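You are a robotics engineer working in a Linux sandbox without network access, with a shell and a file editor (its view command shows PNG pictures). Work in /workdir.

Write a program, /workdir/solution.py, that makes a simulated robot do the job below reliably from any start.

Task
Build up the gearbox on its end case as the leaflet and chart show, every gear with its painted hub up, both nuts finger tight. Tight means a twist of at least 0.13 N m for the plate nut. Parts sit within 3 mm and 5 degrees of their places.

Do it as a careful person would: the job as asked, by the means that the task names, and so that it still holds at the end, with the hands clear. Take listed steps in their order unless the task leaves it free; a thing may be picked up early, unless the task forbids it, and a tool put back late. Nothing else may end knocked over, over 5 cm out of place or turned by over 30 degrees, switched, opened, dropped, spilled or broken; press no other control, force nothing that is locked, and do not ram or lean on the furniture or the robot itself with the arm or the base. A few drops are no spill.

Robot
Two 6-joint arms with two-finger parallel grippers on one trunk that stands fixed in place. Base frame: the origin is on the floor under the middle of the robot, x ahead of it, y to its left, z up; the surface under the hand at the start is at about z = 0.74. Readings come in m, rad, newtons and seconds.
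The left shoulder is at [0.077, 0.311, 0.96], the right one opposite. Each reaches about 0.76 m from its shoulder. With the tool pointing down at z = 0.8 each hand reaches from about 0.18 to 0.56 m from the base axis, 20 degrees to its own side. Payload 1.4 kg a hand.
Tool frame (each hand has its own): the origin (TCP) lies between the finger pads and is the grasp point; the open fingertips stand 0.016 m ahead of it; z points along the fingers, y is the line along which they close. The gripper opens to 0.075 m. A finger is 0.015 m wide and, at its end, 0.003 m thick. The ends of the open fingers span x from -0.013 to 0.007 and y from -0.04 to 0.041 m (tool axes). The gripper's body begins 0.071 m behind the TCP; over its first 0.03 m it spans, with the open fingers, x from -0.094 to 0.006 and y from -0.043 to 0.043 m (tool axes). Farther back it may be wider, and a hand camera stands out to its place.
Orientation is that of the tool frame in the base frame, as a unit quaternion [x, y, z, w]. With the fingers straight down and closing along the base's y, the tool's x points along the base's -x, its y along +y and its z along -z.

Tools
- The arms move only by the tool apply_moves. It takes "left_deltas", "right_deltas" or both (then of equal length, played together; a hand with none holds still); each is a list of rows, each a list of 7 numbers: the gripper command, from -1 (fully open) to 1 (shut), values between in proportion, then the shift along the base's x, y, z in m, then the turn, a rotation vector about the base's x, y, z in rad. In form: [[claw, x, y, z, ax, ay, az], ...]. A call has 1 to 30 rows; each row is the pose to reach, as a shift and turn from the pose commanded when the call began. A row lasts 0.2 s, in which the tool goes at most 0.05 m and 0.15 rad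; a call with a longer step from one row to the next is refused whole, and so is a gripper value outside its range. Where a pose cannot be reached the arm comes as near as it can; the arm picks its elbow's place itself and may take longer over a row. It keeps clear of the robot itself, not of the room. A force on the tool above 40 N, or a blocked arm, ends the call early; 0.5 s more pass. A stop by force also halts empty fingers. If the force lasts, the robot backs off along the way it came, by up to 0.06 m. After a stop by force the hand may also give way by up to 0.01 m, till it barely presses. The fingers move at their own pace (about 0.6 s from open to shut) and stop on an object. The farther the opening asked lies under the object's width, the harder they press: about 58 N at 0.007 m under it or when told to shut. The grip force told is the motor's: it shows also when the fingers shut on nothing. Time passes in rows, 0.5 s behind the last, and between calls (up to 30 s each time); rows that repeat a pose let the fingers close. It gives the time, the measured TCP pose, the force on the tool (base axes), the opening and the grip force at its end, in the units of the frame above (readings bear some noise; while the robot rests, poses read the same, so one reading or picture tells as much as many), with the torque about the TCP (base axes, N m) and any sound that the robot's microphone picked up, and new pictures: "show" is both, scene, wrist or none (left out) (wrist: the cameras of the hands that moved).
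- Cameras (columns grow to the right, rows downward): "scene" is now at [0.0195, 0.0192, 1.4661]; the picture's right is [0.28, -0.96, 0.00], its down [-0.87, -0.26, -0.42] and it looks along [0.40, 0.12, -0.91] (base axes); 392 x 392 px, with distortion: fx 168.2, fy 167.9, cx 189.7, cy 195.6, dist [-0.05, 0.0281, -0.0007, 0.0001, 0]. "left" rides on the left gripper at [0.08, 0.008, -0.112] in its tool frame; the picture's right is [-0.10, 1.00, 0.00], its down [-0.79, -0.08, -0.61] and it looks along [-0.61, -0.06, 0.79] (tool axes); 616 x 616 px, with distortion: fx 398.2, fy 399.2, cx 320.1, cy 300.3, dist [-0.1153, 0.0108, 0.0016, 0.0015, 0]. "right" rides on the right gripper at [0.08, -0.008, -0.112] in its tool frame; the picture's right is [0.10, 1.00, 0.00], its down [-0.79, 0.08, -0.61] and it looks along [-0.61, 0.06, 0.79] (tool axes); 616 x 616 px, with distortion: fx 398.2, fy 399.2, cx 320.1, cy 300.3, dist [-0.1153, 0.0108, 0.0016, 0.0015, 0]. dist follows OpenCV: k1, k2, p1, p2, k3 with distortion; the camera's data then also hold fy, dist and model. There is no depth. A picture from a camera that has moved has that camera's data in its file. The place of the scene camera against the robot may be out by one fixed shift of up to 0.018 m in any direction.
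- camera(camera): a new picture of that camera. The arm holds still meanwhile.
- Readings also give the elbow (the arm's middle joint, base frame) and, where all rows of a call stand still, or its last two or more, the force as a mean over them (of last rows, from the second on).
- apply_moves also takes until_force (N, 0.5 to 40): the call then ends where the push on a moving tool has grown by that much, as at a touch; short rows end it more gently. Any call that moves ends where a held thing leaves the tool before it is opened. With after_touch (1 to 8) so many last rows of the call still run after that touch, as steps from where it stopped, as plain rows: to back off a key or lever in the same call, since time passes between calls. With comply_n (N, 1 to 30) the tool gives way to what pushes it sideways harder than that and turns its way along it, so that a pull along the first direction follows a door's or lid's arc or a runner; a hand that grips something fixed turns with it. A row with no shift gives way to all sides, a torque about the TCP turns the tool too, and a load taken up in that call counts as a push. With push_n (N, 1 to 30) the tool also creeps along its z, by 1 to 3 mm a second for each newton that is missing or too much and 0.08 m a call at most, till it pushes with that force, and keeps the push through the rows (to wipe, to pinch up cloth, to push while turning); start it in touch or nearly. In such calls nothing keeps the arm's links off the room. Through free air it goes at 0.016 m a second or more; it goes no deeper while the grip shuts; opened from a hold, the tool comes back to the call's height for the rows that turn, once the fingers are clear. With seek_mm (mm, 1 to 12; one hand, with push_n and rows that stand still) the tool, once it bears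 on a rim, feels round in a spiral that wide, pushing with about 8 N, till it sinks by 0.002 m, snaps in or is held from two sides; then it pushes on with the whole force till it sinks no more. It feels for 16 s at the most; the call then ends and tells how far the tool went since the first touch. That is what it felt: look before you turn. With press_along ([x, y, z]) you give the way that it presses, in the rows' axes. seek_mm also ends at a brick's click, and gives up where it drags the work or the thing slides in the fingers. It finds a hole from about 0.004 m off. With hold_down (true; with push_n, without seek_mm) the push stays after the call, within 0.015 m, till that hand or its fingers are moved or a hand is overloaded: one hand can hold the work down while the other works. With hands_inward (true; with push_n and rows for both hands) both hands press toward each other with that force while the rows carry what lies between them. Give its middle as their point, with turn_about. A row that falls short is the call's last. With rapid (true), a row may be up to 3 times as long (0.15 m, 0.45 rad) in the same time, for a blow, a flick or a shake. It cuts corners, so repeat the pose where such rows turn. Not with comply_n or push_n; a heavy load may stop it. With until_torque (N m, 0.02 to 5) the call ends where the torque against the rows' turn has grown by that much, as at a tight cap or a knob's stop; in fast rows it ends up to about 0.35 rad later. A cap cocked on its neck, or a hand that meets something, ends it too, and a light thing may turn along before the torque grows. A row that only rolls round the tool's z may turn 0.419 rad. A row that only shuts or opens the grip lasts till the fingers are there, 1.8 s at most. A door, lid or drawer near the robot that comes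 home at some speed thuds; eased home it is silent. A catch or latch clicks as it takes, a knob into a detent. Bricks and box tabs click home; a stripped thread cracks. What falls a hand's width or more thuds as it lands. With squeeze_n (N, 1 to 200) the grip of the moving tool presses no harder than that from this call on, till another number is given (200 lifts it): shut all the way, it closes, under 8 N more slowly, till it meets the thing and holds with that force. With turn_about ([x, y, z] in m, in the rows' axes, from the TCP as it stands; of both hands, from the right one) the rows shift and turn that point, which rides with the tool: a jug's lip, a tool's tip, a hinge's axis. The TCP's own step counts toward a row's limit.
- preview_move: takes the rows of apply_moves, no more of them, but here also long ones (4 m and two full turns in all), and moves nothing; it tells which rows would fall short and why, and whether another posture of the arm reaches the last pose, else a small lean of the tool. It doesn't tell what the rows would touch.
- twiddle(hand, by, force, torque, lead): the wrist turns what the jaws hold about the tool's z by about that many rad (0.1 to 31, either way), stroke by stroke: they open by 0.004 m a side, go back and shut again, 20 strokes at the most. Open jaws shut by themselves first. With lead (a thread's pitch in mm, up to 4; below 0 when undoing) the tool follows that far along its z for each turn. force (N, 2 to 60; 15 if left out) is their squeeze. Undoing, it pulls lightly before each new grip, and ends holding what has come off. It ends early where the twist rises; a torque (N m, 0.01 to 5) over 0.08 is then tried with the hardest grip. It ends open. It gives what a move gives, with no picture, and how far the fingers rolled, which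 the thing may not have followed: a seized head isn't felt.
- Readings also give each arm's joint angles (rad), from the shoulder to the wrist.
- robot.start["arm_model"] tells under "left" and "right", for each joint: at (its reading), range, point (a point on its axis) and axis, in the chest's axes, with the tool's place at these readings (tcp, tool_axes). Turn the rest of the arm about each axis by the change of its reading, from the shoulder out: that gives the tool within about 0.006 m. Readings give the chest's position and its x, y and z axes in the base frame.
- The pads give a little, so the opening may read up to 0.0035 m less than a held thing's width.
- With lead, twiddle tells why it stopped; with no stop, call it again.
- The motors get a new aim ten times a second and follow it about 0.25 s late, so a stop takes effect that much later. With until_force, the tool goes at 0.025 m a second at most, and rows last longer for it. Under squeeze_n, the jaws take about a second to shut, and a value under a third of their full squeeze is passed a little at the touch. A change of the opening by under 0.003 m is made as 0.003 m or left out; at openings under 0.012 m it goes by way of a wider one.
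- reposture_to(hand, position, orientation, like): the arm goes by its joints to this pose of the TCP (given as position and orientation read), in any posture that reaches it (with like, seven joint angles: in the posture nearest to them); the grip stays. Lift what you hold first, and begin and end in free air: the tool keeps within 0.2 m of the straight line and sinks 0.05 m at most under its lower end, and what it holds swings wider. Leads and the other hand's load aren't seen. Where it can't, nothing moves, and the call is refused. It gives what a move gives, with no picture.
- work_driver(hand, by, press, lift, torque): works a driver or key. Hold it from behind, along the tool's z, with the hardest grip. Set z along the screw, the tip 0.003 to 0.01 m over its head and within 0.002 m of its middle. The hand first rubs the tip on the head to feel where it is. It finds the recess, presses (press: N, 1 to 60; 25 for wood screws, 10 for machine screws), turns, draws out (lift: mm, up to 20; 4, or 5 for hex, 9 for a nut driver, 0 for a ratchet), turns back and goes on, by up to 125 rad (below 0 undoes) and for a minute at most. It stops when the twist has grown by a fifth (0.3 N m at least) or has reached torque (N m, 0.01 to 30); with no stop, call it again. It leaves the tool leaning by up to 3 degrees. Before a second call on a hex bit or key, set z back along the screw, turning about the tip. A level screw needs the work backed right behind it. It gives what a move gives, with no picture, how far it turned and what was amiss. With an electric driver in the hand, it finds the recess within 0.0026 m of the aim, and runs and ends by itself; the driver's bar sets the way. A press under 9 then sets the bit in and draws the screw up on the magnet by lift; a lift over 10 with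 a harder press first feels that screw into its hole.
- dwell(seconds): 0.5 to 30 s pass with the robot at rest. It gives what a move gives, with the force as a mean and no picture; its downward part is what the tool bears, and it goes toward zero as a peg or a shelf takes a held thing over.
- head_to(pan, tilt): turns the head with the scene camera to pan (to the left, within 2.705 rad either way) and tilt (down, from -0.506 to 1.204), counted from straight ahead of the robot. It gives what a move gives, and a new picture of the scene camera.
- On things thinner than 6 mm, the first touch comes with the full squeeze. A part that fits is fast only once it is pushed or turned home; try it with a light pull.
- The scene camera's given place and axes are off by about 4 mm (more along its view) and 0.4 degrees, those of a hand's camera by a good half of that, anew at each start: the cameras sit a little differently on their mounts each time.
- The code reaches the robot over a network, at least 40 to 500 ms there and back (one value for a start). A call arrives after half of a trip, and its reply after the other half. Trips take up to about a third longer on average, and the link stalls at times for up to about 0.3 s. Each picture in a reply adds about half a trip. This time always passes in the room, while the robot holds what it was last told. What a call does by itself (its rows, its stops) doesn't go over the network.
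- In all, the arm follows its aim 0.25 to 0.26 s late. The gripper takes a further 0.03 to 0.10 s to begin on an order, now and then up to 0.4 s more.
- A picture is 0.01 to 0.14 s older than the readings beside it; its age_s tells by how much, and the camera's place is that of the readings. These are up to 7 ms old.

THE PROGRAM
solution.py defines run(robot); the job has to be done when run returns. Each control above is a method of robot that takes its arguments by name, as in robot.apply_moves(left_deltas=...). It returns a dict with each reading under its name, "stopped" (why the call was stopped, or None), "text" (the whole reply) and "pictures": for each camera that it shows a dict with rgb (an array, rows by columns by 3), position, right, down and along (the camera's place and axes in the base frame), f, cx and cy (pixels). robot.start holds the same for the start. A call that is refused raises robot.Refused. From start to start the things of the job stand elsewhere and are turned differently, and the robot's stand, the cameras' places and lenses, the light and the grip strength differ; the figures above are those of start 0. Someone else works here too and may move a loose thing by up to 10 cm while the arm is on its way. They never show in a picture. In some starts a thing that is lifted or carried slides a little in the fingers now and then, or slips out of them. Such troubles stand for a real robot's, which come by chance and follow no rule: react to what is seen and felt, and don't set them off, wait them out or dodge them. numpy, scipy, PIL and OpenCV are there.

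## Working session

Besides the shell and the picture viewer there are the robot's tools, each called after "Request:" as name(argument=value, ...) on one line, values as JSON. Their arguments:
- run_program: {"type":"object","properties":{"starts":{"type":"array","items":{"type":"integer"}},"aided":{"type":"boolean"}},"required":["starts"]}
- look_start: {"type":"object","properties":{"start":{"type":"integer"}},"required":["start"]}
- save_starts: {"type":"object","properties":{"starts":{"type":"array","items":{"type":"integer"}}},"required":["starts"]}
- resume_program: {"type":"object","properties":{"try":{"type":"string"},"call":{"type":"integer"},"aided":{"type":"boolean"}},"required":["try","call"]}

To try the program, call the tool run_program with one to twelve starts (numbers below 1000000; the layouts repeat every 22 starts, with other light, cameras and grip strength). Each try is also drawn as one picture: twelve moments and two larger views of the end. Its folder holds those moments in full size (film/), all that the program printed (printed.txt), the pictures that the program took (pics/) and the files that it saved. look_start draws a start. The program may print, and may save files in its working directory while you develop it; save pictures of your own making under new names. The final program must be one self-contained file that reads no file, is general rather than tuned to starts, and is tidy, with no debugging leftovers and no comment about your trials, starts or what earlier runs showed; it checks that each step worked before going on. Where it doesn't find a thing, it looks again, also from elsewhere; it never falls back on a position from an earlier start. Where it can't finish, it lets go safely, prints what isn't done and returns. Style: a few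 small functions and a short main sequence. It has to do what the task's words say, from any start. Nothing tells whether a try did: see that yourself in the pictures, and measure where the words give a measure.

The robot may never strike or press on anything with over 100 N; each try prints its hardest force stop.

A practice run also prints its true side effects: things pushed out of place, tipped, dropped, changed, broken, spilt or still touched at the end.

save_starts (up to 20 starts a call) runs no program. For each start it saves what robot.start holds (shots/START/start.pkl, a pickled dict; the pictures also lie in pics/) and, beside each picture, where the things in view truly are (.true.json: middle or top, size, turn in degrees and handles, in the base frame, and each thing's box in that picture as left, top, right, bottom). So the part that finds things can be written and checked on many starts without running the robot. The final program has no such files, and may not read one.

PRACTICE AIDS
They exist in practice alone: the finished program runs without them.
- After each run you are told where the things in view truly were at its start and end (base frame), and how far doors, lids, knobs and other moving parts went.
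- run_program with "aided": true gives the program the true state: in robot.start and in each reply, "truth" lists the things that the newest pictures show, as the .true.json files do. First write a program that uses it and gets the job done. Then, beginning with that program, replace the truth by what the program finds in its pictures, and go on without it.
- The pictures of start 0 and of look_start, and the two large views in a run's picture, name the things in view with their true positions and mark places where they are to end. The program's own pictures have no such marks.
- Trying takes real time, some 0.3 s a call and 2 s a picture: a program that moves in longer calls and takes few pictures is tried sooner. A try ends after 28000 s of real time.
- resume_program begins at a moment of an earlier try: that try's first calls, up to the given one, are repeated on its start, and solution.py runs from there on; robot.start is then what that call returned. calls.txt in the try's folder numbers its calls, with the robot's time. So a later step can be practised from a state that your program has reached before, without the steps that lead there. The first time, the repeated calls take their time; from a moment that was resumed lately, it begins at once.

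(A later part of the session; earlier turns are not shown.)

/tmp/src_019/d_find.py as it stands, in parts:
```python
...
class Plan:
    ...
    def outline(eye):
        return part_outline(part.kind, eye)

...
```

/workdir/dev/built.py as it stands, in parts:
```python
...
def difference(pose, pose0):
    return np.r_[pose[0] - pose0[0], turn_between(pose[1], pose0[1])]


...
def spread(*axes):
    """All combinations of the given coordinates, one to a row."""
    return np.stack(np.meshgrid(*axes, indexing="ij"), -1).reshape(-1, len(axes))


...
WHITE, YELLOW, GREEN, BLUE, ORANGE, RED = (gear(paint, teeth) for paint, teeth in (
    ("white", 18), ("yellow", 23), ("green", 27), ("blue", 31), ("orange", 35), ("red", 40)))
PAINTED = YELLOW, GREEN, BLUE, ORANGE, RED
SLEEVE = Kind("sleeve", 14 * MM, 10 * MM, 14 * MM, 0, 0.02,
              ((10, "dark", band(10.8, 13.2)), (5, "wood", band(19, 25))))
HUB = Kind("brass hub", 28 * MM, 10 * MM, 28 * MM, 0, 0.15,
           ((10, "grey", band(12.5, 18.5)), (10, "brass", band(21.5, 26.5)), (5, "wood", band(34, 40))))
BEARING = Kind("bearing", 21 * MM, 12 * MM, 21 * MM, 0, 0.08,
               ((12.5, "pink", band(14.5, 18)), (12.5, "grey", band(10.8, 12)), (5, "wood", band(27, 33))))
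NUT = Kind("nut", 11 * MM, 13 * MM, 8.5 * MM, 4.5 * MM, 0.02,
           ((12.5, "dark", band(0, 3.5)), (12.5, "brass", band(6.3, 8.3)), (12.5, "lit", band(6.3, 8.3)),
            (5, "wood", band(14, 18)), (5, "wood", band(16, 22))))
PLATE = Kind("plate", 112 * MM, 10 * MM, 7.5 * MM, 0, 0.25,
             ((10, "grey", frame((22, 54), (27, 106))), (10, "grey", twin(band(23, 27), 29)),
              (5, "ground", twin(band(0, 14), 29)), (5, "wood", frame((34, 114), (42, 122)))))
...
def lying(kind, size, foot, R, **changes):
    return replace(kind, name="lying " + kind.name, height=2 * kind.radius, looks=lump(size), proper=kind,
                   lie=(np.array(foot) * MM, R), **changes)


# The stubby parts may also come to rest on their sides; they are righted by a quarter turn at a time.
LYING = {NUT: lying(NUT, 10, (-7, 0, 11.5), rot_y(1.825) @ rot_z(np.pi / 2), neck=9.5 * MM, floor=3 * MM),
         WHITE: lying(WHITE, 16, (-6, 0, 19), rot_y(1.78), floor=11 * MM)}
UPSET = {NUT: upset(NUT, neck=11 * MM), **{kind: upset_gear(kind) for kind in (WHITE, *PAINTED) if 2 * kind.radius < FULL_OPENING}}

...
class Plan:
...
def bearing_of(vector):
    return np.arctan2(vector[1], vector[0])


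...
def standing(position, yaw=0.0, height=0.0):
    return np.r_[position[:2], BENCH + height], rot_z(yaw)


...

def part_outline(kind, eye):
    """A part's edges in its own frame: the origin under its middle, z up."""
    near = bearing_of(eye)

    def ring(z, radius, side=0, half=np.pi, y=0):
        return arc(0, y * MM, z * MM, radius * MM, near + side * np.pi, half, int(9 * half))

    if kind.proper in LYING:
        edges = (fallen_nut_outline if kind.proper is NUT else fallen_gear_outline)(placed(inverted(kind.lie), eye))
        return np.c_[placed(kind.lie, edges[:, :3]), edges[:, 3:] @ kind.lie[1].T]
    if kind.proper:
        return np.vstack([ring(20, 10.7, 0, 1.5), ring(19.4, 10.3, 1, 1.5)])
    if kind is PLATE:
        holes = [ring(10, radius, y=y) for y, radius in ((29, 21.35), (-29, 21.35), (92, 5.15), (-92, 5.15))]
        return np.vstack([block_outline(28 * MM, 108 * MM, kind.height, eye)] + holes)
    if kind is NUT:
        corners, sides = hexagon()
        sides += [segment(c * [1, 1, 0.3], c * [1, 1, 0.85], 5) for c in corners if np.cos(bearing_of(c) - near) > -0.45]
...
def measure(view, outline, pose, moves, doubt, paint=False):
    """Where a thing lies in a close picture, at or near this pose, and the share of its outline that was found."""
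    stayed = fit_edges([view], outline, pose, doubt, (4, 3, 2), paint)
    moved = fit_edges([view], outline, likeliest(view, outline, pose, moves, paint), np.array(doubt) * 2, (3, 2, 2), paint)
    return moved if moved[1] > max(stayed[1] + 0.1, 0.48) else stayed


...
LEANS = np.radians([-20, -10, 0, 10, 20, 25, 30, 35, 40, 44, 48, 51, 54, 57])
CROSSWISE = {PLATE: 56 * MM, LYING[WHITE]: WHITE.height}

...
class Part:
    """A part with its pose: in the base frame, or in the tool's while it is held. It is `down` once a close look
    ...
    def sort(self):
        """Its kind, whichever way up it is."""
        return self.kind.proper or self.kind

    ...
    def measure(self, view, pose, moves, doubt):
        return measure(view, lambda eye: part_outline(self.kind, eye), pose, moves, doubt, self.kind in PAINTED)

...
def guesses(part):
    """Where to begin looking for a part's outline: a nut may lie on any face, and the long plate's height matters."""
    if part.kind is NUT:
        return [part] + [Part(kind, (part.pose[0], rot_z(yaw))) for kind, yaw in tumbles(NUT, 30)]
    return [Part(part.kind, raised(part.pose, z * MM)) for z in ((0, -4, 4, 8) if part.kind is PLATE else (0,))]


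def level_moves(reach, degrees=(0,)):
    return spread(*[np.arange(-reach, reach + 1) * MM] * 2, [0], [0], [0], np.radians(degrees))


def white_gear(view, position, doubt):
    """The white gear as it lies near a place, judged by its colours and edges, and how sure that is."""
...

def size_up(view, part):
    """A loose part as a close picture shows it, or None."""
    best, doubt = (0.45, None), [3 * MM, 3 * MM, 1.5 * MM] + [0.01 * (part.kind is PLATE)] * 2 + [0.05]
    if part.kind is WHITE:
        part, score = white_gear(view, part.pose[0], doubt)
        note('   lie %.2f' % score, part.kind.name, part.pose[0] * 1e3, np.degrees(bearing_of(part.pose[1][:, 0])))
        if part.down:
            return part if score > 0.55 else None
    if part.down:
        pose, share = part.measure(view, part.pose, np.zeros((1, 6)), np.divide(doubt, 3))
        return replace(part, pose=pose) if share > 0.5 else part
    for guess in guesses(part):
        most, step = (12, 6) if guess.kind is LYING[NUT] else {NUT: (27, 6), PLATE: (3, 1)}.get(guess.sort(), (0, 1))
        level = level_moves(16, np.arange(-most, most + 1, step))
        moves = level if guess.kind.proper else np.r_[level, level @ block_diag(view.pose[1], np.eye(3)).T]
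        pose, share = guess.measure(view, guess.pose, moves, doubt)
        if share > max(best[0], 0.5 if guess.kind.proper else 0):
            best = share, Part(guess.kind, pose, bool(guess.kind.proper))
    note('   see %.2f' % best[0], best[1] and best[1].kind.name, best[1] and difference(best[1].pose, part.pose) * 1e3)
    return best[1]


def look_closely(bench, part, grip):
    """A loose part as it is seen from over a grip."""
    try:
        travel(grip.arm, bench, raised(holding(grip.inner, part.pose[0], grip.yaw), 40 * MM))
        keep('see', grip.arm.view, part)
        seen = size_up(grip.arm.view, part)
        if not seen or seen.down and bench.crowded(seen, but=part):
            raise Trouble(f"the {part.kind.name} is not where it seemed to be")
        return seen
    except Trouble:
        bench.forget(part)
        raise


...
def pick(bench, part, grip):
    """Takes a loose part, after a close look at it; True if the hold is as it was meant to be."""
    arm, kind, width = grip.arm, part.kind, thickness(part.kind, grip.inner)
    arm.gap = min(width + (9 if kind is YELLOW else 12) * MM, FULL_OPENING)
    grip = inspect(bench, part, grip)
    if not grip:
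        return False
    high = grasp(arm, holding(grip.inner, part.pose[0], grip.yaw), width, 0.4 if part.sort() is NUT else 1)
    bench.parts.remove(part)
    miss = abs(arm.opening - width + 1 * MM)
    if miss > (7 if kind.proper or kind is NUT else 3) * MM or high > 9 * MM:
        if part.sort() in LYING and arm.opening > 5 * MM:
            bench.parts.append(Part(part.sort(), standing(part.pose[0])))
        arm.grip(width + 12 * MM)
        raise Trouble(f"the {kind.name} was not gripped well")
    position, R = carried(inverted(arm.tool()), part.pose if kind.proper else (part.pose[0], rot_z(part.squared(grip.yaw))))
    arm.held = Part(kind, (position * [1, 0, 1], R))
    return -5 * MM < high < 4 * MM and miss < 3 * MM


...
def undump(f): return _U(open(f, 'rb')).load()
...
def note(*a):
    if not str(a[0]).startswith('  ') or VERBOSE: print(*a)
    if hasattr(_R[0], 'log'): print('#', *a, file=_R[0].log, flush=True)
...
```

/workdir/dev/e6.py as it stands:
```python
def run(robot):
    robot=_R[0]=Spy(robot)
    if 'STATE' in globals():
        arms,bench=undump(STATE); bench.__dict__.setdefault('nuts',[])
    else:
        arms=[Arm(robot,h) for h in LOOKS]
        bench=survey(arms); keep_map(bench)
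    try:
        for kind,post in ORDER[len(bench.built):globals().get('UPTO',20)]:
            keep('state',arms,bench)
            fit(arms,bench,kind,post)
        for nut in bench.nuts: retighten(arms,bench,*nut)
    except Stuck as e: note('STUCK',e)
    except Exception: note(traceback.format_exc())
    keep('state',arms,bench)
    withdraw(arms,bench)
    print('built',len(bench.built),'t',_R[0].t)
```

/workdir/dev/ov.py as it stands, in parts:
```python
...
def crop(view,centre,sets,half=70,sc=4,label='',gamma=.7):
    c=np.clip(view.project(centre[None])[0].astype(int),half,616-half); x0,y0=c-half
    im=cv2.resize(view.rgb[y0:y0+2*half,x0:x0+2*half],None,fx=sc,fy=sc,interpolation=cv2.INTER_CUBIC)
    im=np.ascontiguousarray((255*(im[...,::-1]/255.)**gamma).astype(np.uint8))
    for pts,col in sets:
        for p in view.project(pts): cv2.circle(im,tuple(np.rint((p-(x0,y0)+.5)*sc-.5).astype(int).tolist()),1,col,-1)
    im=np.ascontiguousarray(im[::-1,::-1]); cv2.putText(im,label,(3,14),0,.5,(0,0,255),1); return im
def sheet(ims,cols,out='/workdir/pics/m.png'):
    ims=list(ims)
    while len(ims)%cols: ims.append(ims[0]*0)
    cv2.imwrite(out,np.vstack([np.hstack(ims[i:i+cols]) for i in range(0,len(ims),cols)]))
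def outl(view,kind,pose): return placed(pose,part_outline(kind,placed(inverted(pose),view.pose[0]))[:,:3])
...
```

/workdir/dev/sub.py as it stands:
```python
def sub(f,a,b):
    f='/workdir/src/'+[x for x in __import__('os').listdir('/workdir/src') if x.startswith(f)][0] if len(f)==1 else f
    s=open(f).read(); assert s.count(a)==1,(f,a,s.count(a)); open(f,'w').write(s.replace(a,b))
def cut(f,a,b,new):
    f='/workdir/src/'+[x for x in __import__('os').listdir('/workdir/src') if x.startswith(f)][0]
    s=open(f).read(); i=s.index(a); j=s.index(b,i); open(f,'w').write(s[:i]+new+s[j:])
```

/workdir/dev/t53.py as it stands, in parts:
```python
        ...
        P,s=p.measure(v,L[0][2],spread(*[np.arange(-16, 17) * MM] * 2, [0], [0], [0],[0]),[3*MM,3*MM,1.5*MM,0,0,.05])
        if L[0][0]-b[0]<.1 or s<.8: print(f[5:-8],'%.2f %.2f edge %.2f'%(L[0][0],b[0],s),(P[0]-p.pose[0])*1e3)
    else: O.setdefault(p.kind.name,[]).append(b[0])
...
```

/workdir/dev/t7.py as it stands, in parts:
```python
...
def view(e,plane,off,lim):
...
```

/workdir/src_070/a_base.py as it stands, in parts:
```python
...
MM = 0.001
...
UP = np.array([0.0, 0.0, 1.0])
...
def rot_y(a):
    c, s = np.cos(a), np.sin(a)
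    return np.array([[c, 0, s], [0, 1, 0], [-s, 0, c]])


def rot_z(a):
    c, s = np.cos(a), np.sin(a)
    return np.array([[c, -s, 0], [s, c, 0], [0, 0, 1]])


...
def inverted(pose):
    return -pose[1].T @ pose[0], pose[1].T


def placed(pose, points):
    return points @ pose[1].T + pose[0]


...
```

View /workdir/pics/m.png

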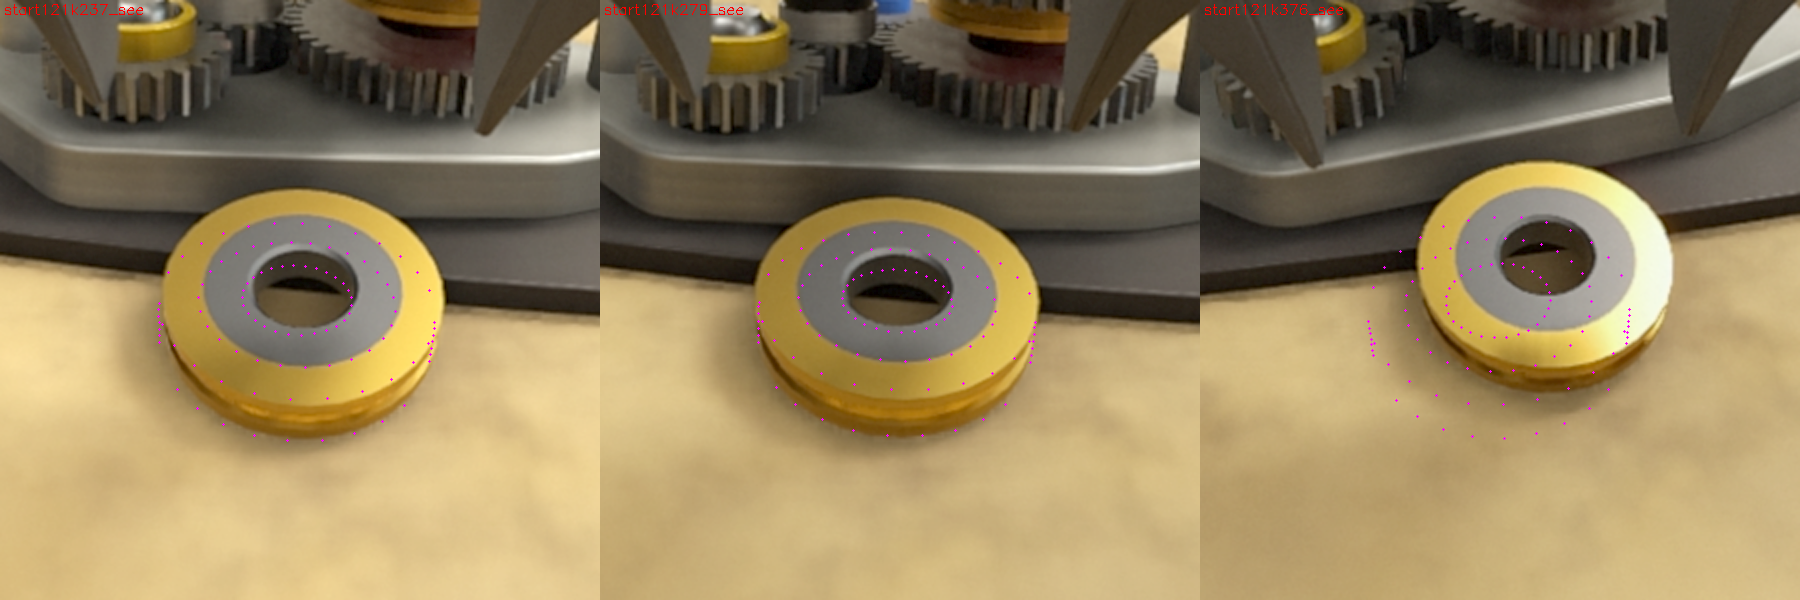

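```bash
cd /workdir && cat dev/lib.py dev/hook.py dev/rs.sh dev/e12.py dev/e14.py dev/sub.py; cat src/e_arm.py
```

```text
import glob,sys,os,pickle,time
_src=''.join(open(f).read() for f in sorted(glob.glob('/workdir/src/*.py'))+['/workdir/dev/hook.py'])
open('/workdir/dev/built.py','w').write(_src)
sys.path.insert(0,'/workdir/dev')
from built import *
np.set_printoptions(precision=2,suppress=True,linewidth=200)
def nominal(h,s=0):
    st=pickle.load(open(f'/workdir/shots/{s}/start.pkl','rb')); p=st['pictures'][h]
    tool=(np.array(st[h+'_position']),Rotation.from_quat(st[h+'_orientation']).as_matrix())
    return carried(inverted(tool),(np.array(p['position']),Rotation.from_matrix(np.array([p['right'],p['down'],p['along']]).T).as_matrix()))
def oldviews(run):
    L=[e for e in pickle.load(open(run+'/log.pkl','rb')) if e['h'] in e['pics']]
    M={h:Model(sd,nominal(h)) for h,sd in(('left',1),('right',-1))}; V=[]
    for e in L:
        h=e['h']; q=np.delete(e['o'][h+'_joint angles'],2)
        v=View(e['pics'][h],M[h],q,np.clip((q-e['qc'])/.008,-1,1),0,e['o'][h+'_gripper_width']); v.truth=e.get('truth'); v.h=h; V.append(v)
    return M,V


# ======== development harness
import pickle, os, time, sys, io, traceback
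np.set_printoptions(precision=1, suppress=True, linewidth=200)
class _P(pickle.Pickler):
    def persistent_id(s, o):
        if o is _R[0]: return ('robot',)
        if isinstance(o, type) and globals().get(o.__name__) is o and o.__module__ == __name__: return ('cls', o.__name__)
        if isinstance(o, Kind): return ('kind', o.name)
        if o is _G[0]: return ('grains', _G[1])
class _U(pickle.Unpickler):
    def persistent_load(s, p):
        if p[0] == 'robot': return _R[0]
        if p[0] == 'grains':
            if _G[1] != p[1]:
                _G[1] = p[1]; _G[0] = [Grain(v, 1.2e-3) for v in (undump(p[1]) if os.path.exists(p[1]) else [])]
            return _G[0]
        if p[0] == 'cls': return globals()[p[1]]
        return next(k for k in [*globals().values(),*UPSET.values(),*LYING.values()] if isinstance(k, Kind) and k.name == p[1])
_R = [object()]; _G = [object(), None]
def keep_map(bench):
    f = os.path.abspath('map.pkl'); dump([g.view for g in bench.grains], f); _G[:] = bench.grains, f
def dump(o, f):
    with open(f, 'wb') as h: _P(h).dump(o)
def undump(f): return _U(open(f, 'rb')).load()
class Spy:
    def __init__(s, robot): s.r = robot; s.start = robot.start; s.Refused = robot.Refused; s.n = 0; s.log = open('log.txt', 'a'); s.truth = None; s.t = robot.start['t']
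    def __getattr__(s, name):
        def call(**k):
            o = getattr(s.r, name)(**k); s.n += 1; s.t = o.get('t', s.t)
            extra = [l for l in o['text'].split('\n') if not l.startswith(('left_', 'right_', 'chest', 'head', 't:')) and 'joints allow' not in l and 'stops so far' not in l]
            print(s.n, o.get('t'), name, {a: (len(b) if isinstance(b, list) and 'deltas' in a else b) for a, b in k.items()}, o.get('stopped'), extra, file=s.log, flush=True)
            if (o.get('stopped') or extra) and 'torque grew' not in str(o.get('stopped')): print('  !', s.n, (o.get('stopped') or str(extra))[:90])
            if o.get('truth'): s.truth = o['truth']
            return o
        return call
def note(*a):
    if not str(a[0]).startswith('  ') or VERBOSE: print(*a)
    if hasattr(_R[0], 'log'): print('#', *a, file=_R[0].log, flush=True)
VERBOSE = False; DROOP = False
def keep(tag, *o): dump(o, f'k{_R[0].n:03d}_{tag}.pkl')
_locate, _adjust, _L = locate, adjust, [0]
def adjust(views, links, *a):
    _L[0] = sum(len(l[1]) for l in links); return _adjust(views, links, *a)
def locate(view, grains):
    before = view.tool(); _locate(view, grains)
    note('   loc', _L[0], difference(view.tool(), before) * 1e3)
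#!/bin/bash
# rs.sh state.pkl upto [experiment]
cd /workdir; echo "STATE='/workdir/$1'; UPTO=$2" > /tmp/st.py; dev/mk.sh /tmp/st.py ${3:-dev/e6.py}
def tip(arm,bench,lean,proper):
    """proper: pose of the gear in the tool frame; gives its pose on the bench at release"""
    R=facing(0,lean).T; hull=placed(proper,Part(WHITE,proper).hull())@R
    floor=min(hull[:,2].min(),(FINGER_SKIN@R)[:,2].min()-2*MM); inner=(R@[hull[:,0].mean(),0,floor],R)
    low=resting_place(arm,bench,replace(WHITE,radius=35*MM),inner,())
    travel(arm,bench,raised(low,25*MM),look=False); arm.settle(low,12*MM); arm.lower(low[0][2],1)
    P=carried(arm.tool(),proper); arm.held=None; arm.grip(48*MM); arm.glide(raised(low,40*MM))
    return P,bearing_of(carried(low,inner)[1][:,0])
def run(robot):
    robot=_R[0]=Spy(robot)
    arms=[Arm(robot,h) for h in LOOKS]
    bench=survey(arms); keep_map(bench); seed=int(bench.case[0][0]*1e5)
    try:
        part=next(p for p in bench.parts if p.kind is WHITE)
        take=min(grips(arms,WHITE,loose_site(bench,part)),key=lambda g:g.cost-20*lean_of(g.inner)); arm=take.arm
        while not arm.held: pick(bench,part,take)
        P,yaw=tip(arm,bench,-.58,arm.held.pose)
        if seed%3:
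            part=Part(LYING[WHITE],standing(placed(P,UP*6*MM),yaw),True); bench.parts.append(part)
            with suppress(Trouble,ValueError):
                while not arm.held:
                    take=min(grips([arm],part.kind,replace(loose_site(bench,part),yaws=(part.squared(yaw),))),key=lambda g:g.cost-20*lean_of(g.inner))
                    pick(bench,part,take)
                tip(arm,bench,-.58,carried(arm.held.pose,part.kind.lie)); note('FLIP',np.degrees(lean_of(take.inner)))
        note('READY',robot.n); keep('state',arms,bench)
        fit(arms,bench,WHITE,LEFT); note('DONE',robot.n)
        withdraw(arms,bench)
    except Exception: note(traceback.format_exc())
def run(robot):
    robot=_R[0]=Spy(robot)
    arms,bench=undump(STATE)
    for a in arms: a.read(robot.start); a.aim=a.q; a.adrift=True; a.held=None; a.gap=a.opening
    bench.parts=[p for p in bench.parts if p.kind is not PLATE]
    try:
        for kind,post in ORDER[len(bench.built):globals().get('UPTO',20)]:
            keep('state',arms,bench)
            fit(arms,bench,kind,post)
    except Stuck as e: note('STUCK',e)
    except Exception: note(traceback.format_exc())
    withdraw(arms,bench)
    print('built',len(bench.built),'t',_R[0].t)
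def sub(f,a,b):
    f='/workdir/src/'+[x for x in __import__('os').listdir('/workdir/src') if x.startswith(f)][0] if len(f)==1 else f
    s=open(f).read(); assert s.count(a)==1,(f,a,s.count(a)); open(f,'w').write(s.replace(a,b))
def cut(f,a,b,new):
    f='/workdir/src/'+[x for x in __import__('os').listdir('/workdir/src') if x.startswith(f)][0]
    s=open(f).read(); i=s.index(a); j=s.index(b,i); open(f,'w').write(s[:i]+new+s[j:])
# ---------------------------------------------------------------- moving an arm

STIFFNESS = np.array([80, 80, 80, 10, 10, 10.0])
LIFT = np.eye(6)[1]
SETTLING = np.array([0, 2, 4, 0, 1, 0]) * 1e-3
RUN_UP = np.array([12, 20, -20, 20, -20, 20]) * 1e-3


class Arm:
    """One arm: it keeps track of its commanded angles and moves to true poses."""

    def __init__(self, robot, hand):
        self.robot, self.hand, self.side = robot, hand, 1 if hand == "left" else -1
        start, picture = robot.start, robot.start["pictures"][hand]
        tool = np.array(start[hand + "_position"]), Rotation.from_quat(start[hand + "_orientation"]).as_matrix()
        axes = Rotation.from_matrix(np.array([picture[k] for k in ("right", "down", "along")]).T).as_matrix()
        self.model = Model(self.side, carried(inverted(tool), (np.array(picture["position"]), axes)))
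        self.gap, self.held, self.view, self.trim = FULL_OPENING, None, None, np.zeros(6)
        self.read(start)
        self.aim, self.adrift = self.q, True

    def read(self, reply):
        self.q, self.opening = np.delete(reply[self.hand + "_joint angles"], 2), reply[self.hand + "_gripper_width"]
        self.reply = reply

    def load(self):
        return self.held.kind.mass if self.held else 0.0

    def state(self):
        return self.q, np.clip((self.q - self.aim) / 0.008, -1, 1), self.load()

    def tool(self):
        return self.model.tool(*self.state())

    def droop(self, q, load):
        """How far the joints come to rest from their command."""
        return SETTLING + (self.model.torques(q, load) - self.model.torques(q, 0)) / STIFFNESS

    def friction(self, q):
        """How far each joint's command must lead for it to move."""
        weight = abs(self.model.torques(q, self.load()))
        return np.array([6.5, 12 + 1.2 * weight[1], 12 + 1.1 * weight[2], 16.5, 10, 10]) * 1e-3

    def aim_for(self, pose, push=0.0):
        """The command that brings the tool to a true pose, or as near as the joints allow, to push down there."""
        load = self.load() - push / 9.8
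        q = self.model.readings_for(pose, load)
        return np.clip(q - self.droop(q, load), Q_MIN + 0.025, Q_MAX - 0.025)

    def play(self, aims, look=False, **options):
        """Commands these angles, a row each or more where a step is long; False if the robot stopped or fell short."""
        aims = self.through(aims)
        for first in range(0, len(aims), 30):
            batch, origin = aims[first:first + 30], forward(self.side, self.aim)
            rows = [[1 - 2 * self.gap / FULL_OPENING, *difference(forward(self.side, q), origin)] for q in batch]
            show = "wrist" if look and first + 30 >= len(aims) else "none"
            try:
                reply = self.robot.apply_moves(**{self.hand + "_deltas": np.array(rows).tolist()}, show=show, **options)
            except self.robot.Refused as why:
                self.adrift = True
                raise Trouble(f"a move was refused: {why}")
            self.read(reply)
            done = not reply["stopped"] and "out of reach" not in reply["text"]
            self.aim = batch[-1] if done else self.q
            self.adrift |= not done
            if not done:
                break
        if look:
            shown = reply if show == "wrist" else self.robot.camera(camera=self.hand)
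            self.view = View(shown["pictures"][self.hand], self.model, *self.state(), self.opening)
        return done

    def reposture(self, q):
        """Goes to these angles by a move that sets the command outright, if the robot finds a way."""
        position, R = forward(self.side, q)
        with suppress(self.robot.Refused):
            self.read(self.robot.reposture_to(hand=self.hand, position=position.tolist(), like=np.insert(q, 2, 0).tolist(),
                                              orientation=Rotation.from_matrix(R).as_quat().tolist()))
            self.adrift = bool(self.reply["stopped"])
            self.aim = self.q if self.adrift else q

    def between(self, a, b):
        """Even steps by the joints, each short enough for a row."""
        for count in range(1, 99):
            aims = np.linspace(a, b, count + 1)
            poses = [forward(self.side, q) for q in aims]
            steps = np.array([difference(*pair) for pair in zip(poses[1:], poses)])
            if length(steps[:, :3]).max() < 0.047 and length(steps[:, 3:]).max() < 0.145:
                return list(aims[1:])

    def through(self, aims):
        """Rows from the present command through these."""
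        return [q for a, b in zip([self.aim] + aims, aims) for q in self.between(a, b)]

    def line(self, start, pose, stride):
        """Poses on the straight way from one to another."""
        way = difference(pose, start)
        count = int(max(length(way[:3]) / stride, length(way[3:]) / (4 * stride))) + 1
        return [shifted(start, way * k / count) for k in range(count + 1)]

    def follow(self, poses, push=0.0, **options):
        """Goes along true poses; each joint's command leads by its friction."""
        aims = np.array([self.aim_for(pose, push) for pose in poses])
        steps = np.diff(aims, axis=0)
        ways = np.clip(8 * steps / (abs(steps).max() + 1e-6), -1, 1)
        aims = [q + self.friction(q) * way for q, way in zip(aims[1:], ways)]
        return self.play(aims + aims[-1:], **options)

    def glide(self, pose, stride=15 * MM, **options):
        return self.follow(self.line(self.tool(), pose, stride), **options)

    def rise_to(self, height):
        self.glide(raised(self.tool(), max(height - self.tool()[0][2], 0)), 35 * MM)

    def sweep(self):
        """The tool's shift per radian of the shoulder's lifting joint."""
        tool, points, axes = linkage(self.side, self.q)
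        return np.cross(axes[1], tool[0] - points[1])

    def settle(self, pose, above=0.0, **options):
        """Comes to rest over a pose. Each joint runs up from the same side as always, and learns what it falls short."""
        lift = LIFT * above / self.sweep()[2]
        aim = self.aim_for(pose) + lift
        lead = self.friction(aim) * np.sign(RUN_UP) + self.trim
        back = aim - RUN_UP - lead
        run = [aim + lead - RUN_UP * share for share in (1, 0.75, 0.5, 0.25, 0, 0)]
        if self.play([(self.aim + back) / 2, back, back] + run, **options):
            short = self.model.readings_for(pose) + lift - self.model.readings_for(self.tool())
            self.trim = np.clip(self.trim + 0.3 * np.clip(short, -0.012, 0.012), -0.012, 0.012)

    def poise(self, pose, above, within):
        """Comes to rest so that the shoulder alone can lower the tool onto a pose; False if it keeps missing."""
        for _ in range(5):
            self.settle(pose, above)
            off = self.tool()[0] - pose[0]
            miss = off - self.sweep() * off[2] / self.sweep()[2]
            note('   poise', np.r_[miss[:2], off[2]] * 1e3, self.trim * 1e3)
            if length(miss) < within or self.adrift:
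                break
        return length(miss) < 3 * MM and not self.adrift

    def lower(self, height, push, **options):
        """Lowers the tool by the shoulder alone, while friction holds the other joints, and pushes there."""
        lever = -self.sweep()[2]
        lead = (self.tool()[0][2] - height) / lever + push * lever / STIFFNESS[1]
        return self.play([self.aim + LIFT * lead * share for share in (0.2, 0.4, 0.6, 0.8, 1, 1)], **options)

    def land(self, pose, push):
        """Brings the open jaws down round a part: by the shoulder alone, as far as that sweeps no finger across it."""
        self.glide(raised(pose, 17 * MM), 10 * MM)
        if abs(self.sweep() @ pose[1][:, 1]) < 0.3 * abs(self.sweep()[2]):
            self.poise(pose, 12 * MM, 2 * MM)
        else:
            self.glide(raised(pose, 1.5 * MM), 3 * MM)
        self.lower(pose[0][2], push)

    def grip(self, gap, **options):
        self.gap = min(gap, FULL_OPENING)
        self.play([self.aim] * 3, **options)
```

```bash
cd /workdir/dev && python - <<'E'
from sub import *
sub('d','''# The stubby parts may also come to rest on their sides; they are righted by a quarter turn at a time.
LYING = {NUT: lying(NUT, 10, (-7, 0, 11.5), rot_y(1.825) @ rot_z(np.pi / 2), neck=9.5 * MM, floor=3 * MM),
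         WHITE: lying(WHITE, 16, (-6, 0, 19), rot_y(1.78), floor=11 * MM)}
''','''def on_edge(ring):
    radius = ring.radius / MM
    return lying(ring, round(0.8 * radius), (-ring.height / MM / 2, 0, radius), rot_y(np.pi / 2), floor=(radius - 8) * MM)


# Rings and the stubby parts may also come to rest on their sides; they are righted by a quarter turn at a time.
RINGS = SLEEVE, BEARING, HUB
LYING = {NUT: lying(NUT, 10, (-7, 0, 11.5), rot_y(1.825) @ rot_z(np.pi / 2), neck=9.5 * MM, floor=3 * MM),
         WHITE: lying(WHITE, 16, (-6, 0, 19), rot_y(1.78), floor=11 * MM), **{ring: on_edge(ring) for ring in RINGS}}
''')
sub('d','''        edges = (fallen_nut_outline if kind.proper is NUT else fallen_gear_outline)(placed(inverted(kind.lie), eye))
''','''        outline = {NUT: fallen_nut_outline, WHITE: fallen_gear_outline}.get(kind.proper, partial(fallen_ring_outline, kind.proper))
        edges = outline(placed(inverted(kind.lie), eye))
''')
sub('d','''def part_outline(kind, eye):''','''def fallen_ring_outline(ring, eye):
    """A ring's edges for an eye on either side: it looks the same from both."""
    middle, mirror = UP * ring.height / 2, np.array([1, 1, np.sign(eye[2])])
    edges = part_outline(ring, middle + (eye - middle) * mirror)
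    return np.c_[middle + (edges[:, :3] - middle) * mirror, edges[:, 3:] * mirror]


def part_outline(kind, eye):''')
sub('f','CROSSWISE = {PLATE: 56 * MM, LYING[WHITE]: WHITE.height}','CROSSWISE = {PLATE: 56 * MM, **{LYING[kind]: kind.height for kind in (WHITE, *RINGS)}}')
E
head -20 ../src/a_base.py; ls ../runs/067_start107/*see.pkl
```

```text
"""Builds the gearbox on its end case, level by level, with two soft arms and their hand cameras."""
from collections import Counter, namedtuple
from contextlib import suppress
from dataclasses import dataclass, replace
from itertools import combinations, islice, product

import cv2
import numpy as np
from scipy.linalg import block_diag
from scipy.spatial.distance import cdist
from scipy.spatial.transform import Rotation

MM = 0.001
BENCH = 0.74
UP = np.array([0.0, 0.0, 1.0])


class Trouble(Exception):
    """A step went wrong, and may be tried anew."""

../runs/067_start107/k004_see.pkl
../runs/067_start107/k019_see.pkl
../runs/067_start107/k035_see.pkl
../runs/067_start107/k053_see.pkl
../runs/067_start107/k065_see.pkl
../runs/067_start107/k068_see.pkl
../runs/067_start107/k077_see.pkl
../runs/067_start107/k092_see.pkl
../runs/067_start107/k093_see.pkl
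../runs/067_start107/k105_see.pkl
../runs/067_start107/k111_see.pkl
../runs/067_start107/k129_see.pkl
../runs/067_start107/k138_see.pkl
../runs/067_start107/k152_see.pkl
../runs/067_start107/k158_see.pkl
../runs/067_start107/k161_see.pkl
../runs/067_start107/k169_see.pkl
../runs/067_start107/k183_see.pkl
../runs/067_start107/k233_see.pkl
../runs/067_start107/k236_see.pkl
../runs/067_start107/k239_see.pkl
../runs/067_start107/k242_see.pkl
../runs/067_start107/k245_see.pkl
../runs/067_start107/k248_see.pkl
../runs/067_start107/k251_see.pkl
../runs/067_start107/k254_see.pkl
../runs/067_start107/k257_see.pkl
../runs/067_start107/k260_see.pkl
../runs/067_start107/k269_see.pkl
../runs/067_start107/k275_see.pkl
../runs/067_start107/k281_see.pkl
```

```bash
cd /workdir/dev && python - <<'E'
from sub import *
sub('a','from itertools import','from functools import partial\nfrom itertools import')
E
cat > t80.py <<'E'
from ov import *
def odd(view,part):
    kind,position,finds=part.kind,part.pose[0],[]
    doubt=[3*MM,3*MM,1.5*MM,.06,.06,.05]
    for yaw,tilt in spread(np.radians(np.arange(0,360,45)),(0.2,0.4)):
        pose=standing(position,0,kind.radius*np.sin(tilt))[0],rot_z(yaw)@rot_y(tilt)
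        pose,share=part.measure(view,pose,level_moves(16),doubt)
        finds.append((share,Part(kind,pose)))
    a=max(finds,key=lambda f:f[0]); finds=[(0,part)]
    if kind in RINGS:
      for yaw in np.radians(np.arange(0,180,20)):
        g=Part(LYING[kind],standing(position,yaw),True)
        pose,share=g.measure(view,g.pose,level_moves(16,(-7,0,7)),[3*MM,3*MM,1.5*MM,0,0,.05])
        finds.append((share,replace(g,pose=pose)))
    return a,max(finds,key=lambda f:f[0])
import built
last=[0]
def nt(*a):
    if str(a[0]).startswith('   see'): last[0]=float(a[0].split()[1])
built.note=nt
ims=[]
for f in [f for g in sys.argv[1:] for f in sorted(glob.glob(g))]:
    v,p=undump(f)
    if p.kind.proper or p.kind in (NUT,PLATE,WHITE): continue
    r=size_up(v,p); t=time.time()
    if last[0]>float(os.environ.get('TH',.7)): continue
    a,b=odd(v,p)
    print(f[-26:],p.kind.name,'level %.2f'%last[0],'lean %.2f tilt %.2f'%(a[0],np.arccos(a[1].pose[1][2,2])),(a[1].pose[0]*1e3).round(),'edge %.2f'%b[0],(b[1].pose[0]*1e3).round(),'%.1fs'%(time.time()-t),flush=True)
    s,q=max(a,b,key=lambda f:f[0])
    ims.append(crop(v,q.pose[0]+UP*.01,[(outl(v,q.kind,q.pose),(255,0,255))],half=100,sc=2,label=f[-18:-8]+' %.2f'%s))
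sheet(ims[:20],4)
E
python t80.py '../runs/068_start121/k[2-4][3-9]?_see.pkl' '../runs/067_start107/k0[69]?_see.pkl'
```

```text
/068_start121/k237_see.pkl brass hub level 0.45 lean 0.93 tilt 0.19 [416.  63. 745.] edge 0.19 [417.  64. 739.] 1.1s
/068_start121/k246_see.pkl brass hub level 0.45 lean 0.94 tilt 0.19 [415.  63. 745.] edge 0.32 [417.  65. 739.] 1.1s
/068_start121/k279_see.pkl brass hub level 0.45 lean 0.94 tilt 0.19 [415.  63. 745.] edge 0.32 [416.  64. 741.] 1.1s
/068_start121/k345_see.pkl brass hub level 0.45 lean 0.93 tilt 0.20 [416.  63. 745.] edge 0.31 [404.  63. 738.] 1.1s
/068_start121/k376_see.pkl brass hub level 0.45 lean 0.91 tilt 0.19 [415.  62. 745.] edge 0.32 [407.  75. 739.] 1.1s
/068_start121/k444_see.pkl brass hub level 0.45 lean 0.94 tilt 0.20 [416.  62. 745.] edge 0.28 [409.  52. 740.] 1.2s
/068_start121/k474_see.pkl brass hub level 0.45 lean 0.89 tilt 0.19 [416.  63. 745.] edge 0.26 [404.  63. 738.] 1.1s
/067_start107/k065_see.pkl sleeve level 0.45 lean 0.60 tilt 0.52 [ 280. -269.  746.] edge 0.84 [ 277. -271.  738.] 0.8s
/067_start107/k068_see.pkl sleeve level 0.45 lean 0.54 tilt 0.50 [ 281. -268.  745.] edge 0.91 [ 278. -271.  737.] 0.8s
/067_start107/k092_see.pkl sleeve level 0.49 lean 0.64 tilt 0.46 [ 280. -266.  745.] edge 0.84 [ 277. -271.  738.] 0.8s
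/067_start107/k093_see.pkl sleeve level 0.45 lean 0.69 tilt 0.41 [ 281. -265.  744.] edge 0.89 [ 277. -270.  738.] 0.8s
```

View /workdir/pics/m.png

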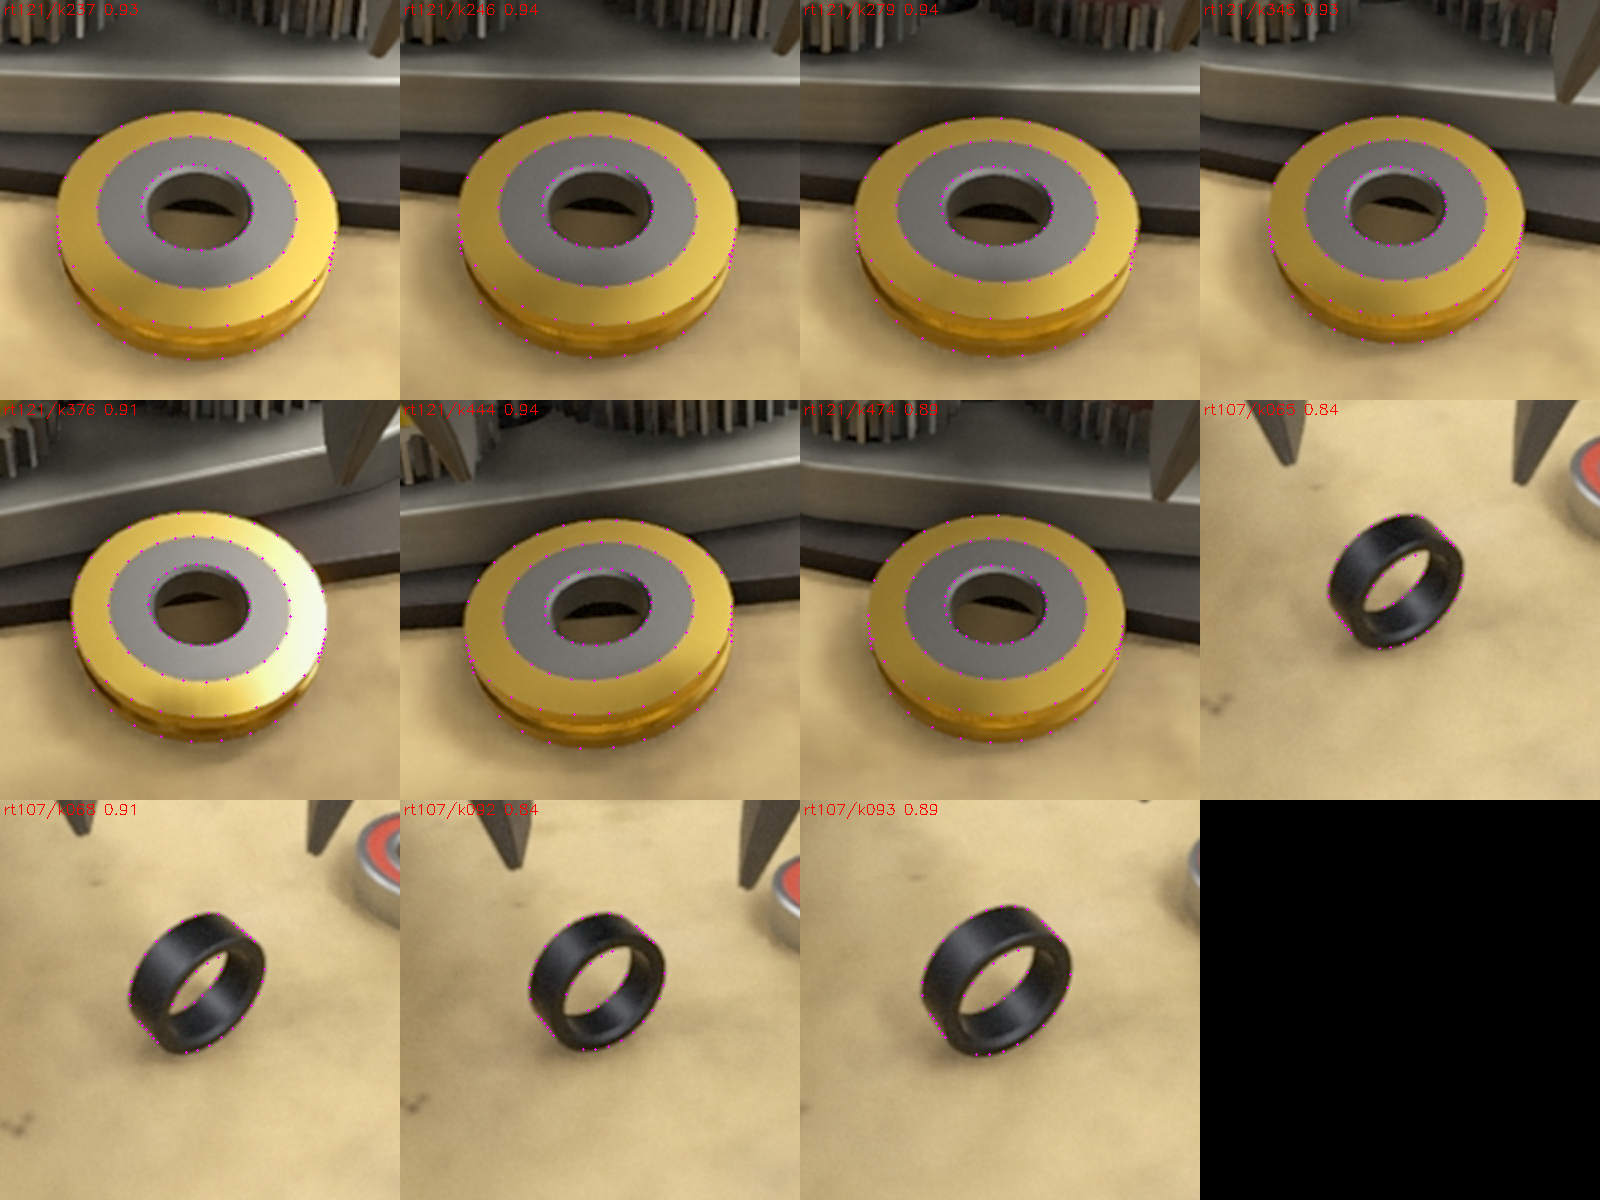

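```bash
cd /workdir/dev && (TH=0.62 timeout 560 python t80.py '../runs/06[24]_start*/k*_see.pkl' > /tmp/a.txt &  TH=0.62 timeout 560 python t80.py '../runs/068_start1[23][02-9]/k*_see.pkl' '../runs/058_start*/k*_see.pkl' > /tmp/b.txt; wait); cat /tmp/a.txt /tmp/b.txt | cut -c1-150
```

```text
/062_start102/k153_see.pkl blue gear level 0.45 lean 1.00 tilt 0.01 [510. 409. 741.] edge 0.00 [491. 410. 740.] 1.9s
/062_start104/k021_see.pkl yellow gear level 0.45 lean 0.51 tilt 0.46 [410. 551. 748.] edge 0.00 [398. 537. 740.] 1.5s
s/062_start96/k094_see.pkl orange gear level 0.45 lean 0.14 tilt 0.40 [389. 308. 754.] edge 0.00 [390. 308. 740.] 1.9s
/064_start106/k132_see.pkl sleeve level 0.45 lean 0.00 tilt 0.20 [ 534. -178.  743.] edge 0.00 [ 534. -178.  740.] 1.2s
/064_start110/k165_see.pkl green gear level 0.45 lean 0.11 tilt 0.41 [291. 633. 751.] edge 0.00 [294. 633. 740.] 1.9s
/064_start112/k151_see.pkl blue gear level 0.45 lean 0.22 tilt 0.37 [552. 350. 751.] edge 0.00 [552. 352. 740.] 1.8s
/064_start115/k161_see.pkl sleeve level 0.45 lean 0.02 tilt 0.20 [ 696. -307.  742.] edge 0.03 [ 697. -307.  740.] 1.3s
/068_start120/k172_see.pkl green gear level 0.45 lean 0.00 tilt 0.20 [312. 598. 746.] edge 0.00 [312. 598. 740.] 1.9s
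/068_start125/k022_see.pkl yellow gear level 0.45 lean 0.10 tilt 0.19 [387. 585. 745.] edge 0.00 [388. 584. 740.] 1.5s
s/058_start80/k035_see.pkl red gear level 0.45 lean 0.06 tilt 0.40 [637. 517. 756.] edge 0.00 [637. 518. 740.] 1.5s
s/058_start82/k021_see.pkl yellow gear level 0.45 lean 0.51 tilt 0.10 [419. 552. 744.] edge 0.00 [398. 536. 740.] 2.1s
```

```bash
cd /workdir/dev && python - <<'E'
from sub import *
sub('h','''def level_moves(reach''','''def odd_guesses(part):
    """A part that was dropped may also rest with one side on something, and a ring may stand on its edge."""
    kind, position = part.kind, part.pose[0]
    leaning = [Part(kind, (standing(position, height=kind.radius * tilt)[0], rot_z(yaw) @ rot_y(tilt)))
               for yaw, tilt in spread(np.radians(np.arange(0, 360, 45)), (0.2, 0.4))]
    return leaning + [Part(LYING[kind], standing(position, yaw)) for yaw in np.radians(np.arange(0, 180, 20)) if kind in RINGS]


def level_moves(reach''')
cut('h','def size_up(view, part):','def look_closely','''def best_fit(view, guesses, doubt, least):
    """The largest share of a guessed part's outline that is found near its place, and the part there if that is enough."""
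    best = least, None
    for guess in guesses:
        most, step = (12, 6) if guess.kind in LYING.values() else {NUT: (27, 6), PLATE: (3, 1)}.get(guess.sort(), (0, 1))
        level = level_moves(16, np.arange(-most, most + 1, step))
        moves = level if guess.kind.proper else np.r_[level, level @ block_diag(view.pose[1], np.eye(3)).T]
        pose, share = guess.measure(view, guess.pose, moves, doubt)
        if share > max(best[0], 0.5 if guess.kind.proper else 0):
            best = share, Part(guess.kind, pose, bool(guess.kind.proper))
    note('   see %.2f' % best[0], best[1] and best[1].kind.name, best[1] and difference(best[1].pose, guesses[0].pose) * 1e3)
    return best


def size_up(view, part):
    """A loose part as a close picture shows it, or None."""
    doubt = [3 * MM, 3 * MM, 1.5 * MM] + [0.01 * (part.kind is PLATE)] * 2 + [0.05]
    if part.kind is WHITE:
        part, score = white_gear(view, part.pose[0], doubt)
        note('   lie %.2f' % score, part.kind.name, part.pose[0] * 1e3, np.degrees(bearing_of(part.pose[1][:, 0])))
        if part.down:
            return part if score > 0.55 else None
    if part.down:
        pose, share = part.measure(view, part.pose, np.zeros((1, 6)), np.divide(doubt, 3))
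        return replace(part, pose=pose) if share > 0.5 else part
    share, seen = best_fit(view, guesses(part), doubt, 0.45)
    if share < 0.6 and part.kind in (*RINGS, *PAINTED, WHITE):
        return best_fit(view, odd_guesses(part), doubt[:3] + [0.06] * 3, 0.72)[1] or seen
    return seen


''')
sub('h','return -5 * MM < high < 4 * MM and miss < 3 * MM','return -5 * MM < high < 4 * MM and miss < 3 * MM and part.pose[1][2, 2] > 0.995')
E
cat > t81.py <<'E'
from ov import *
import built
built.note=lambda *a: None
for f in [f for g in sys.argv[1:] for f in sorted(glob.glob(g))]:
    v,p=undump(f); t=time.time(); r=size_up(v,p)
    print(f[-26:],p.kind.name,'->',r and (r.kind.name,(r.pose[0]*1e3).round(),'tilt %.2f'%np.arccos(min(1,r.pose[1][2,2])),'yaw %.0f'%np.degrees(bearing_of(r.pose[1][:,0]))),'%.1fs'%(time.time()-t))
E
python t81.py '../runs/068_start121/k[2-4][3-9]?_see.pkl' '../runs/067_start107/k0[69]?_see.pkl'; cd ..; dev/rs.sh runs/068_start121/k233_state.pkl 12; head -3 runs/067_start107/calls.txt; grep -n "state\|sleeve" runs/067_start107/log.txt | head; ls runs/067_start107/*state*; sed -n 300,305p runs/067_start107/calls.txt | cut -c1-200
```

```text
/068_start121/k237_see.pkl brass hub -> ('brass hub', array([416.,  63., 745.]), 'tilt 0.19', 'yaw -180') 2.0s
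/068_start121/k246_see.pkl brass hub -> ('brass hub', array([415.,  63., 745.]), 'tilt 0.19', 'yaw 135') 1.7s
/068_start121/k279_see.pkl brass hub -> ('brass hub', array([415.,  63., 745.]), 'tilt 0.19', 'yaw -180') 1.7s
/068_start121/k345_see.pkl brass hub -> ('brass hub', array([416.,  63., 745.]), 'tilt 0.20', 'yaw -180') 1.8s
/068_start121/k376_see.pkl brass hub -> ('brass hub', array([415.,  62., 745.]), 'tilt 0.19', 'yaw 135') 1.7s
/068_start121/k444_see.pkl brass hub -> ('brass hub', array([416.,  62., 745.]), 'tilt 0.20', 'yaw -136') 1.8s
/068_start121/k474_see.pkl brass hub -> ('brass hub', array([416.,  63., 745.]), 'tilt 0.19', 'yaw -136') 1.7s
/067_start107/k065_see.pkl sleeve -> ('lying sleeve', array([ 277., -270.,  737.]), 'tilt 0.03', 'yaw 103') 1.2s
/067_start107/k068_see.pkl sleeve -> ('lying sleeve', array([ 278., -271.,  737.]), 'tilt 0.03', 'yaw 103') 1.0s
/067_start107/k092_see.pkl sleeve -> ('lying sleeve', array([ 278., -270.,  737.]), 'tilt 0.03', 'yaw 103') 1.0s
/067_start107/k093_see.pkl sleeve -> ('lying sleeve', array([ 277., -270.,  738.]), 'tilt 0.02', 'yaw 103') 1.1s
1 1.0 s apply_moves
2 2.7 s reposture_to
3 3.6 s apply_moves
97:#   > sleeve right False cost 0.4 [10.  68.6] [ 250.9 -271. ]
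105:#    see 0.87 sleeve [ 1.9  0.1 -0.7  0.  -0.  -0. ]
112:#    stand sleeve [348.5 -51.5 756.6] [ 9.5 40.8]
115:# Trying again: the sleeve slipped out
124:#    found sleeve 0.58 [ 728.8 -315.6  740. ]
125:#   > sleeve right False cost 1.3 [51.  13.7] [ 728.8 -315.6]
134:#    found sleeve 0.85 [ 277.8 -274.3  740. ]
135:#   > sleeve right False cost 0.5 [25.  66.7] [ 277.8 -274.3]
140:# Trying again: the sleeve is not where it seemed to be
147:#    found sleeve 0.35 [ 275.7 -262.2  740. ]
runs/067_start107/k000_state.pkl
runs/067_start107/k049_state.pkl
runs/067_start107/k281_state.pkl
300 770.1 s apply_moves
301 773.0 s apply_moves
302 776.9 s apply_moves
303 781.3 s apply_moves
304 786.9 s apply_moves
305 789.9 s apply_moves
```

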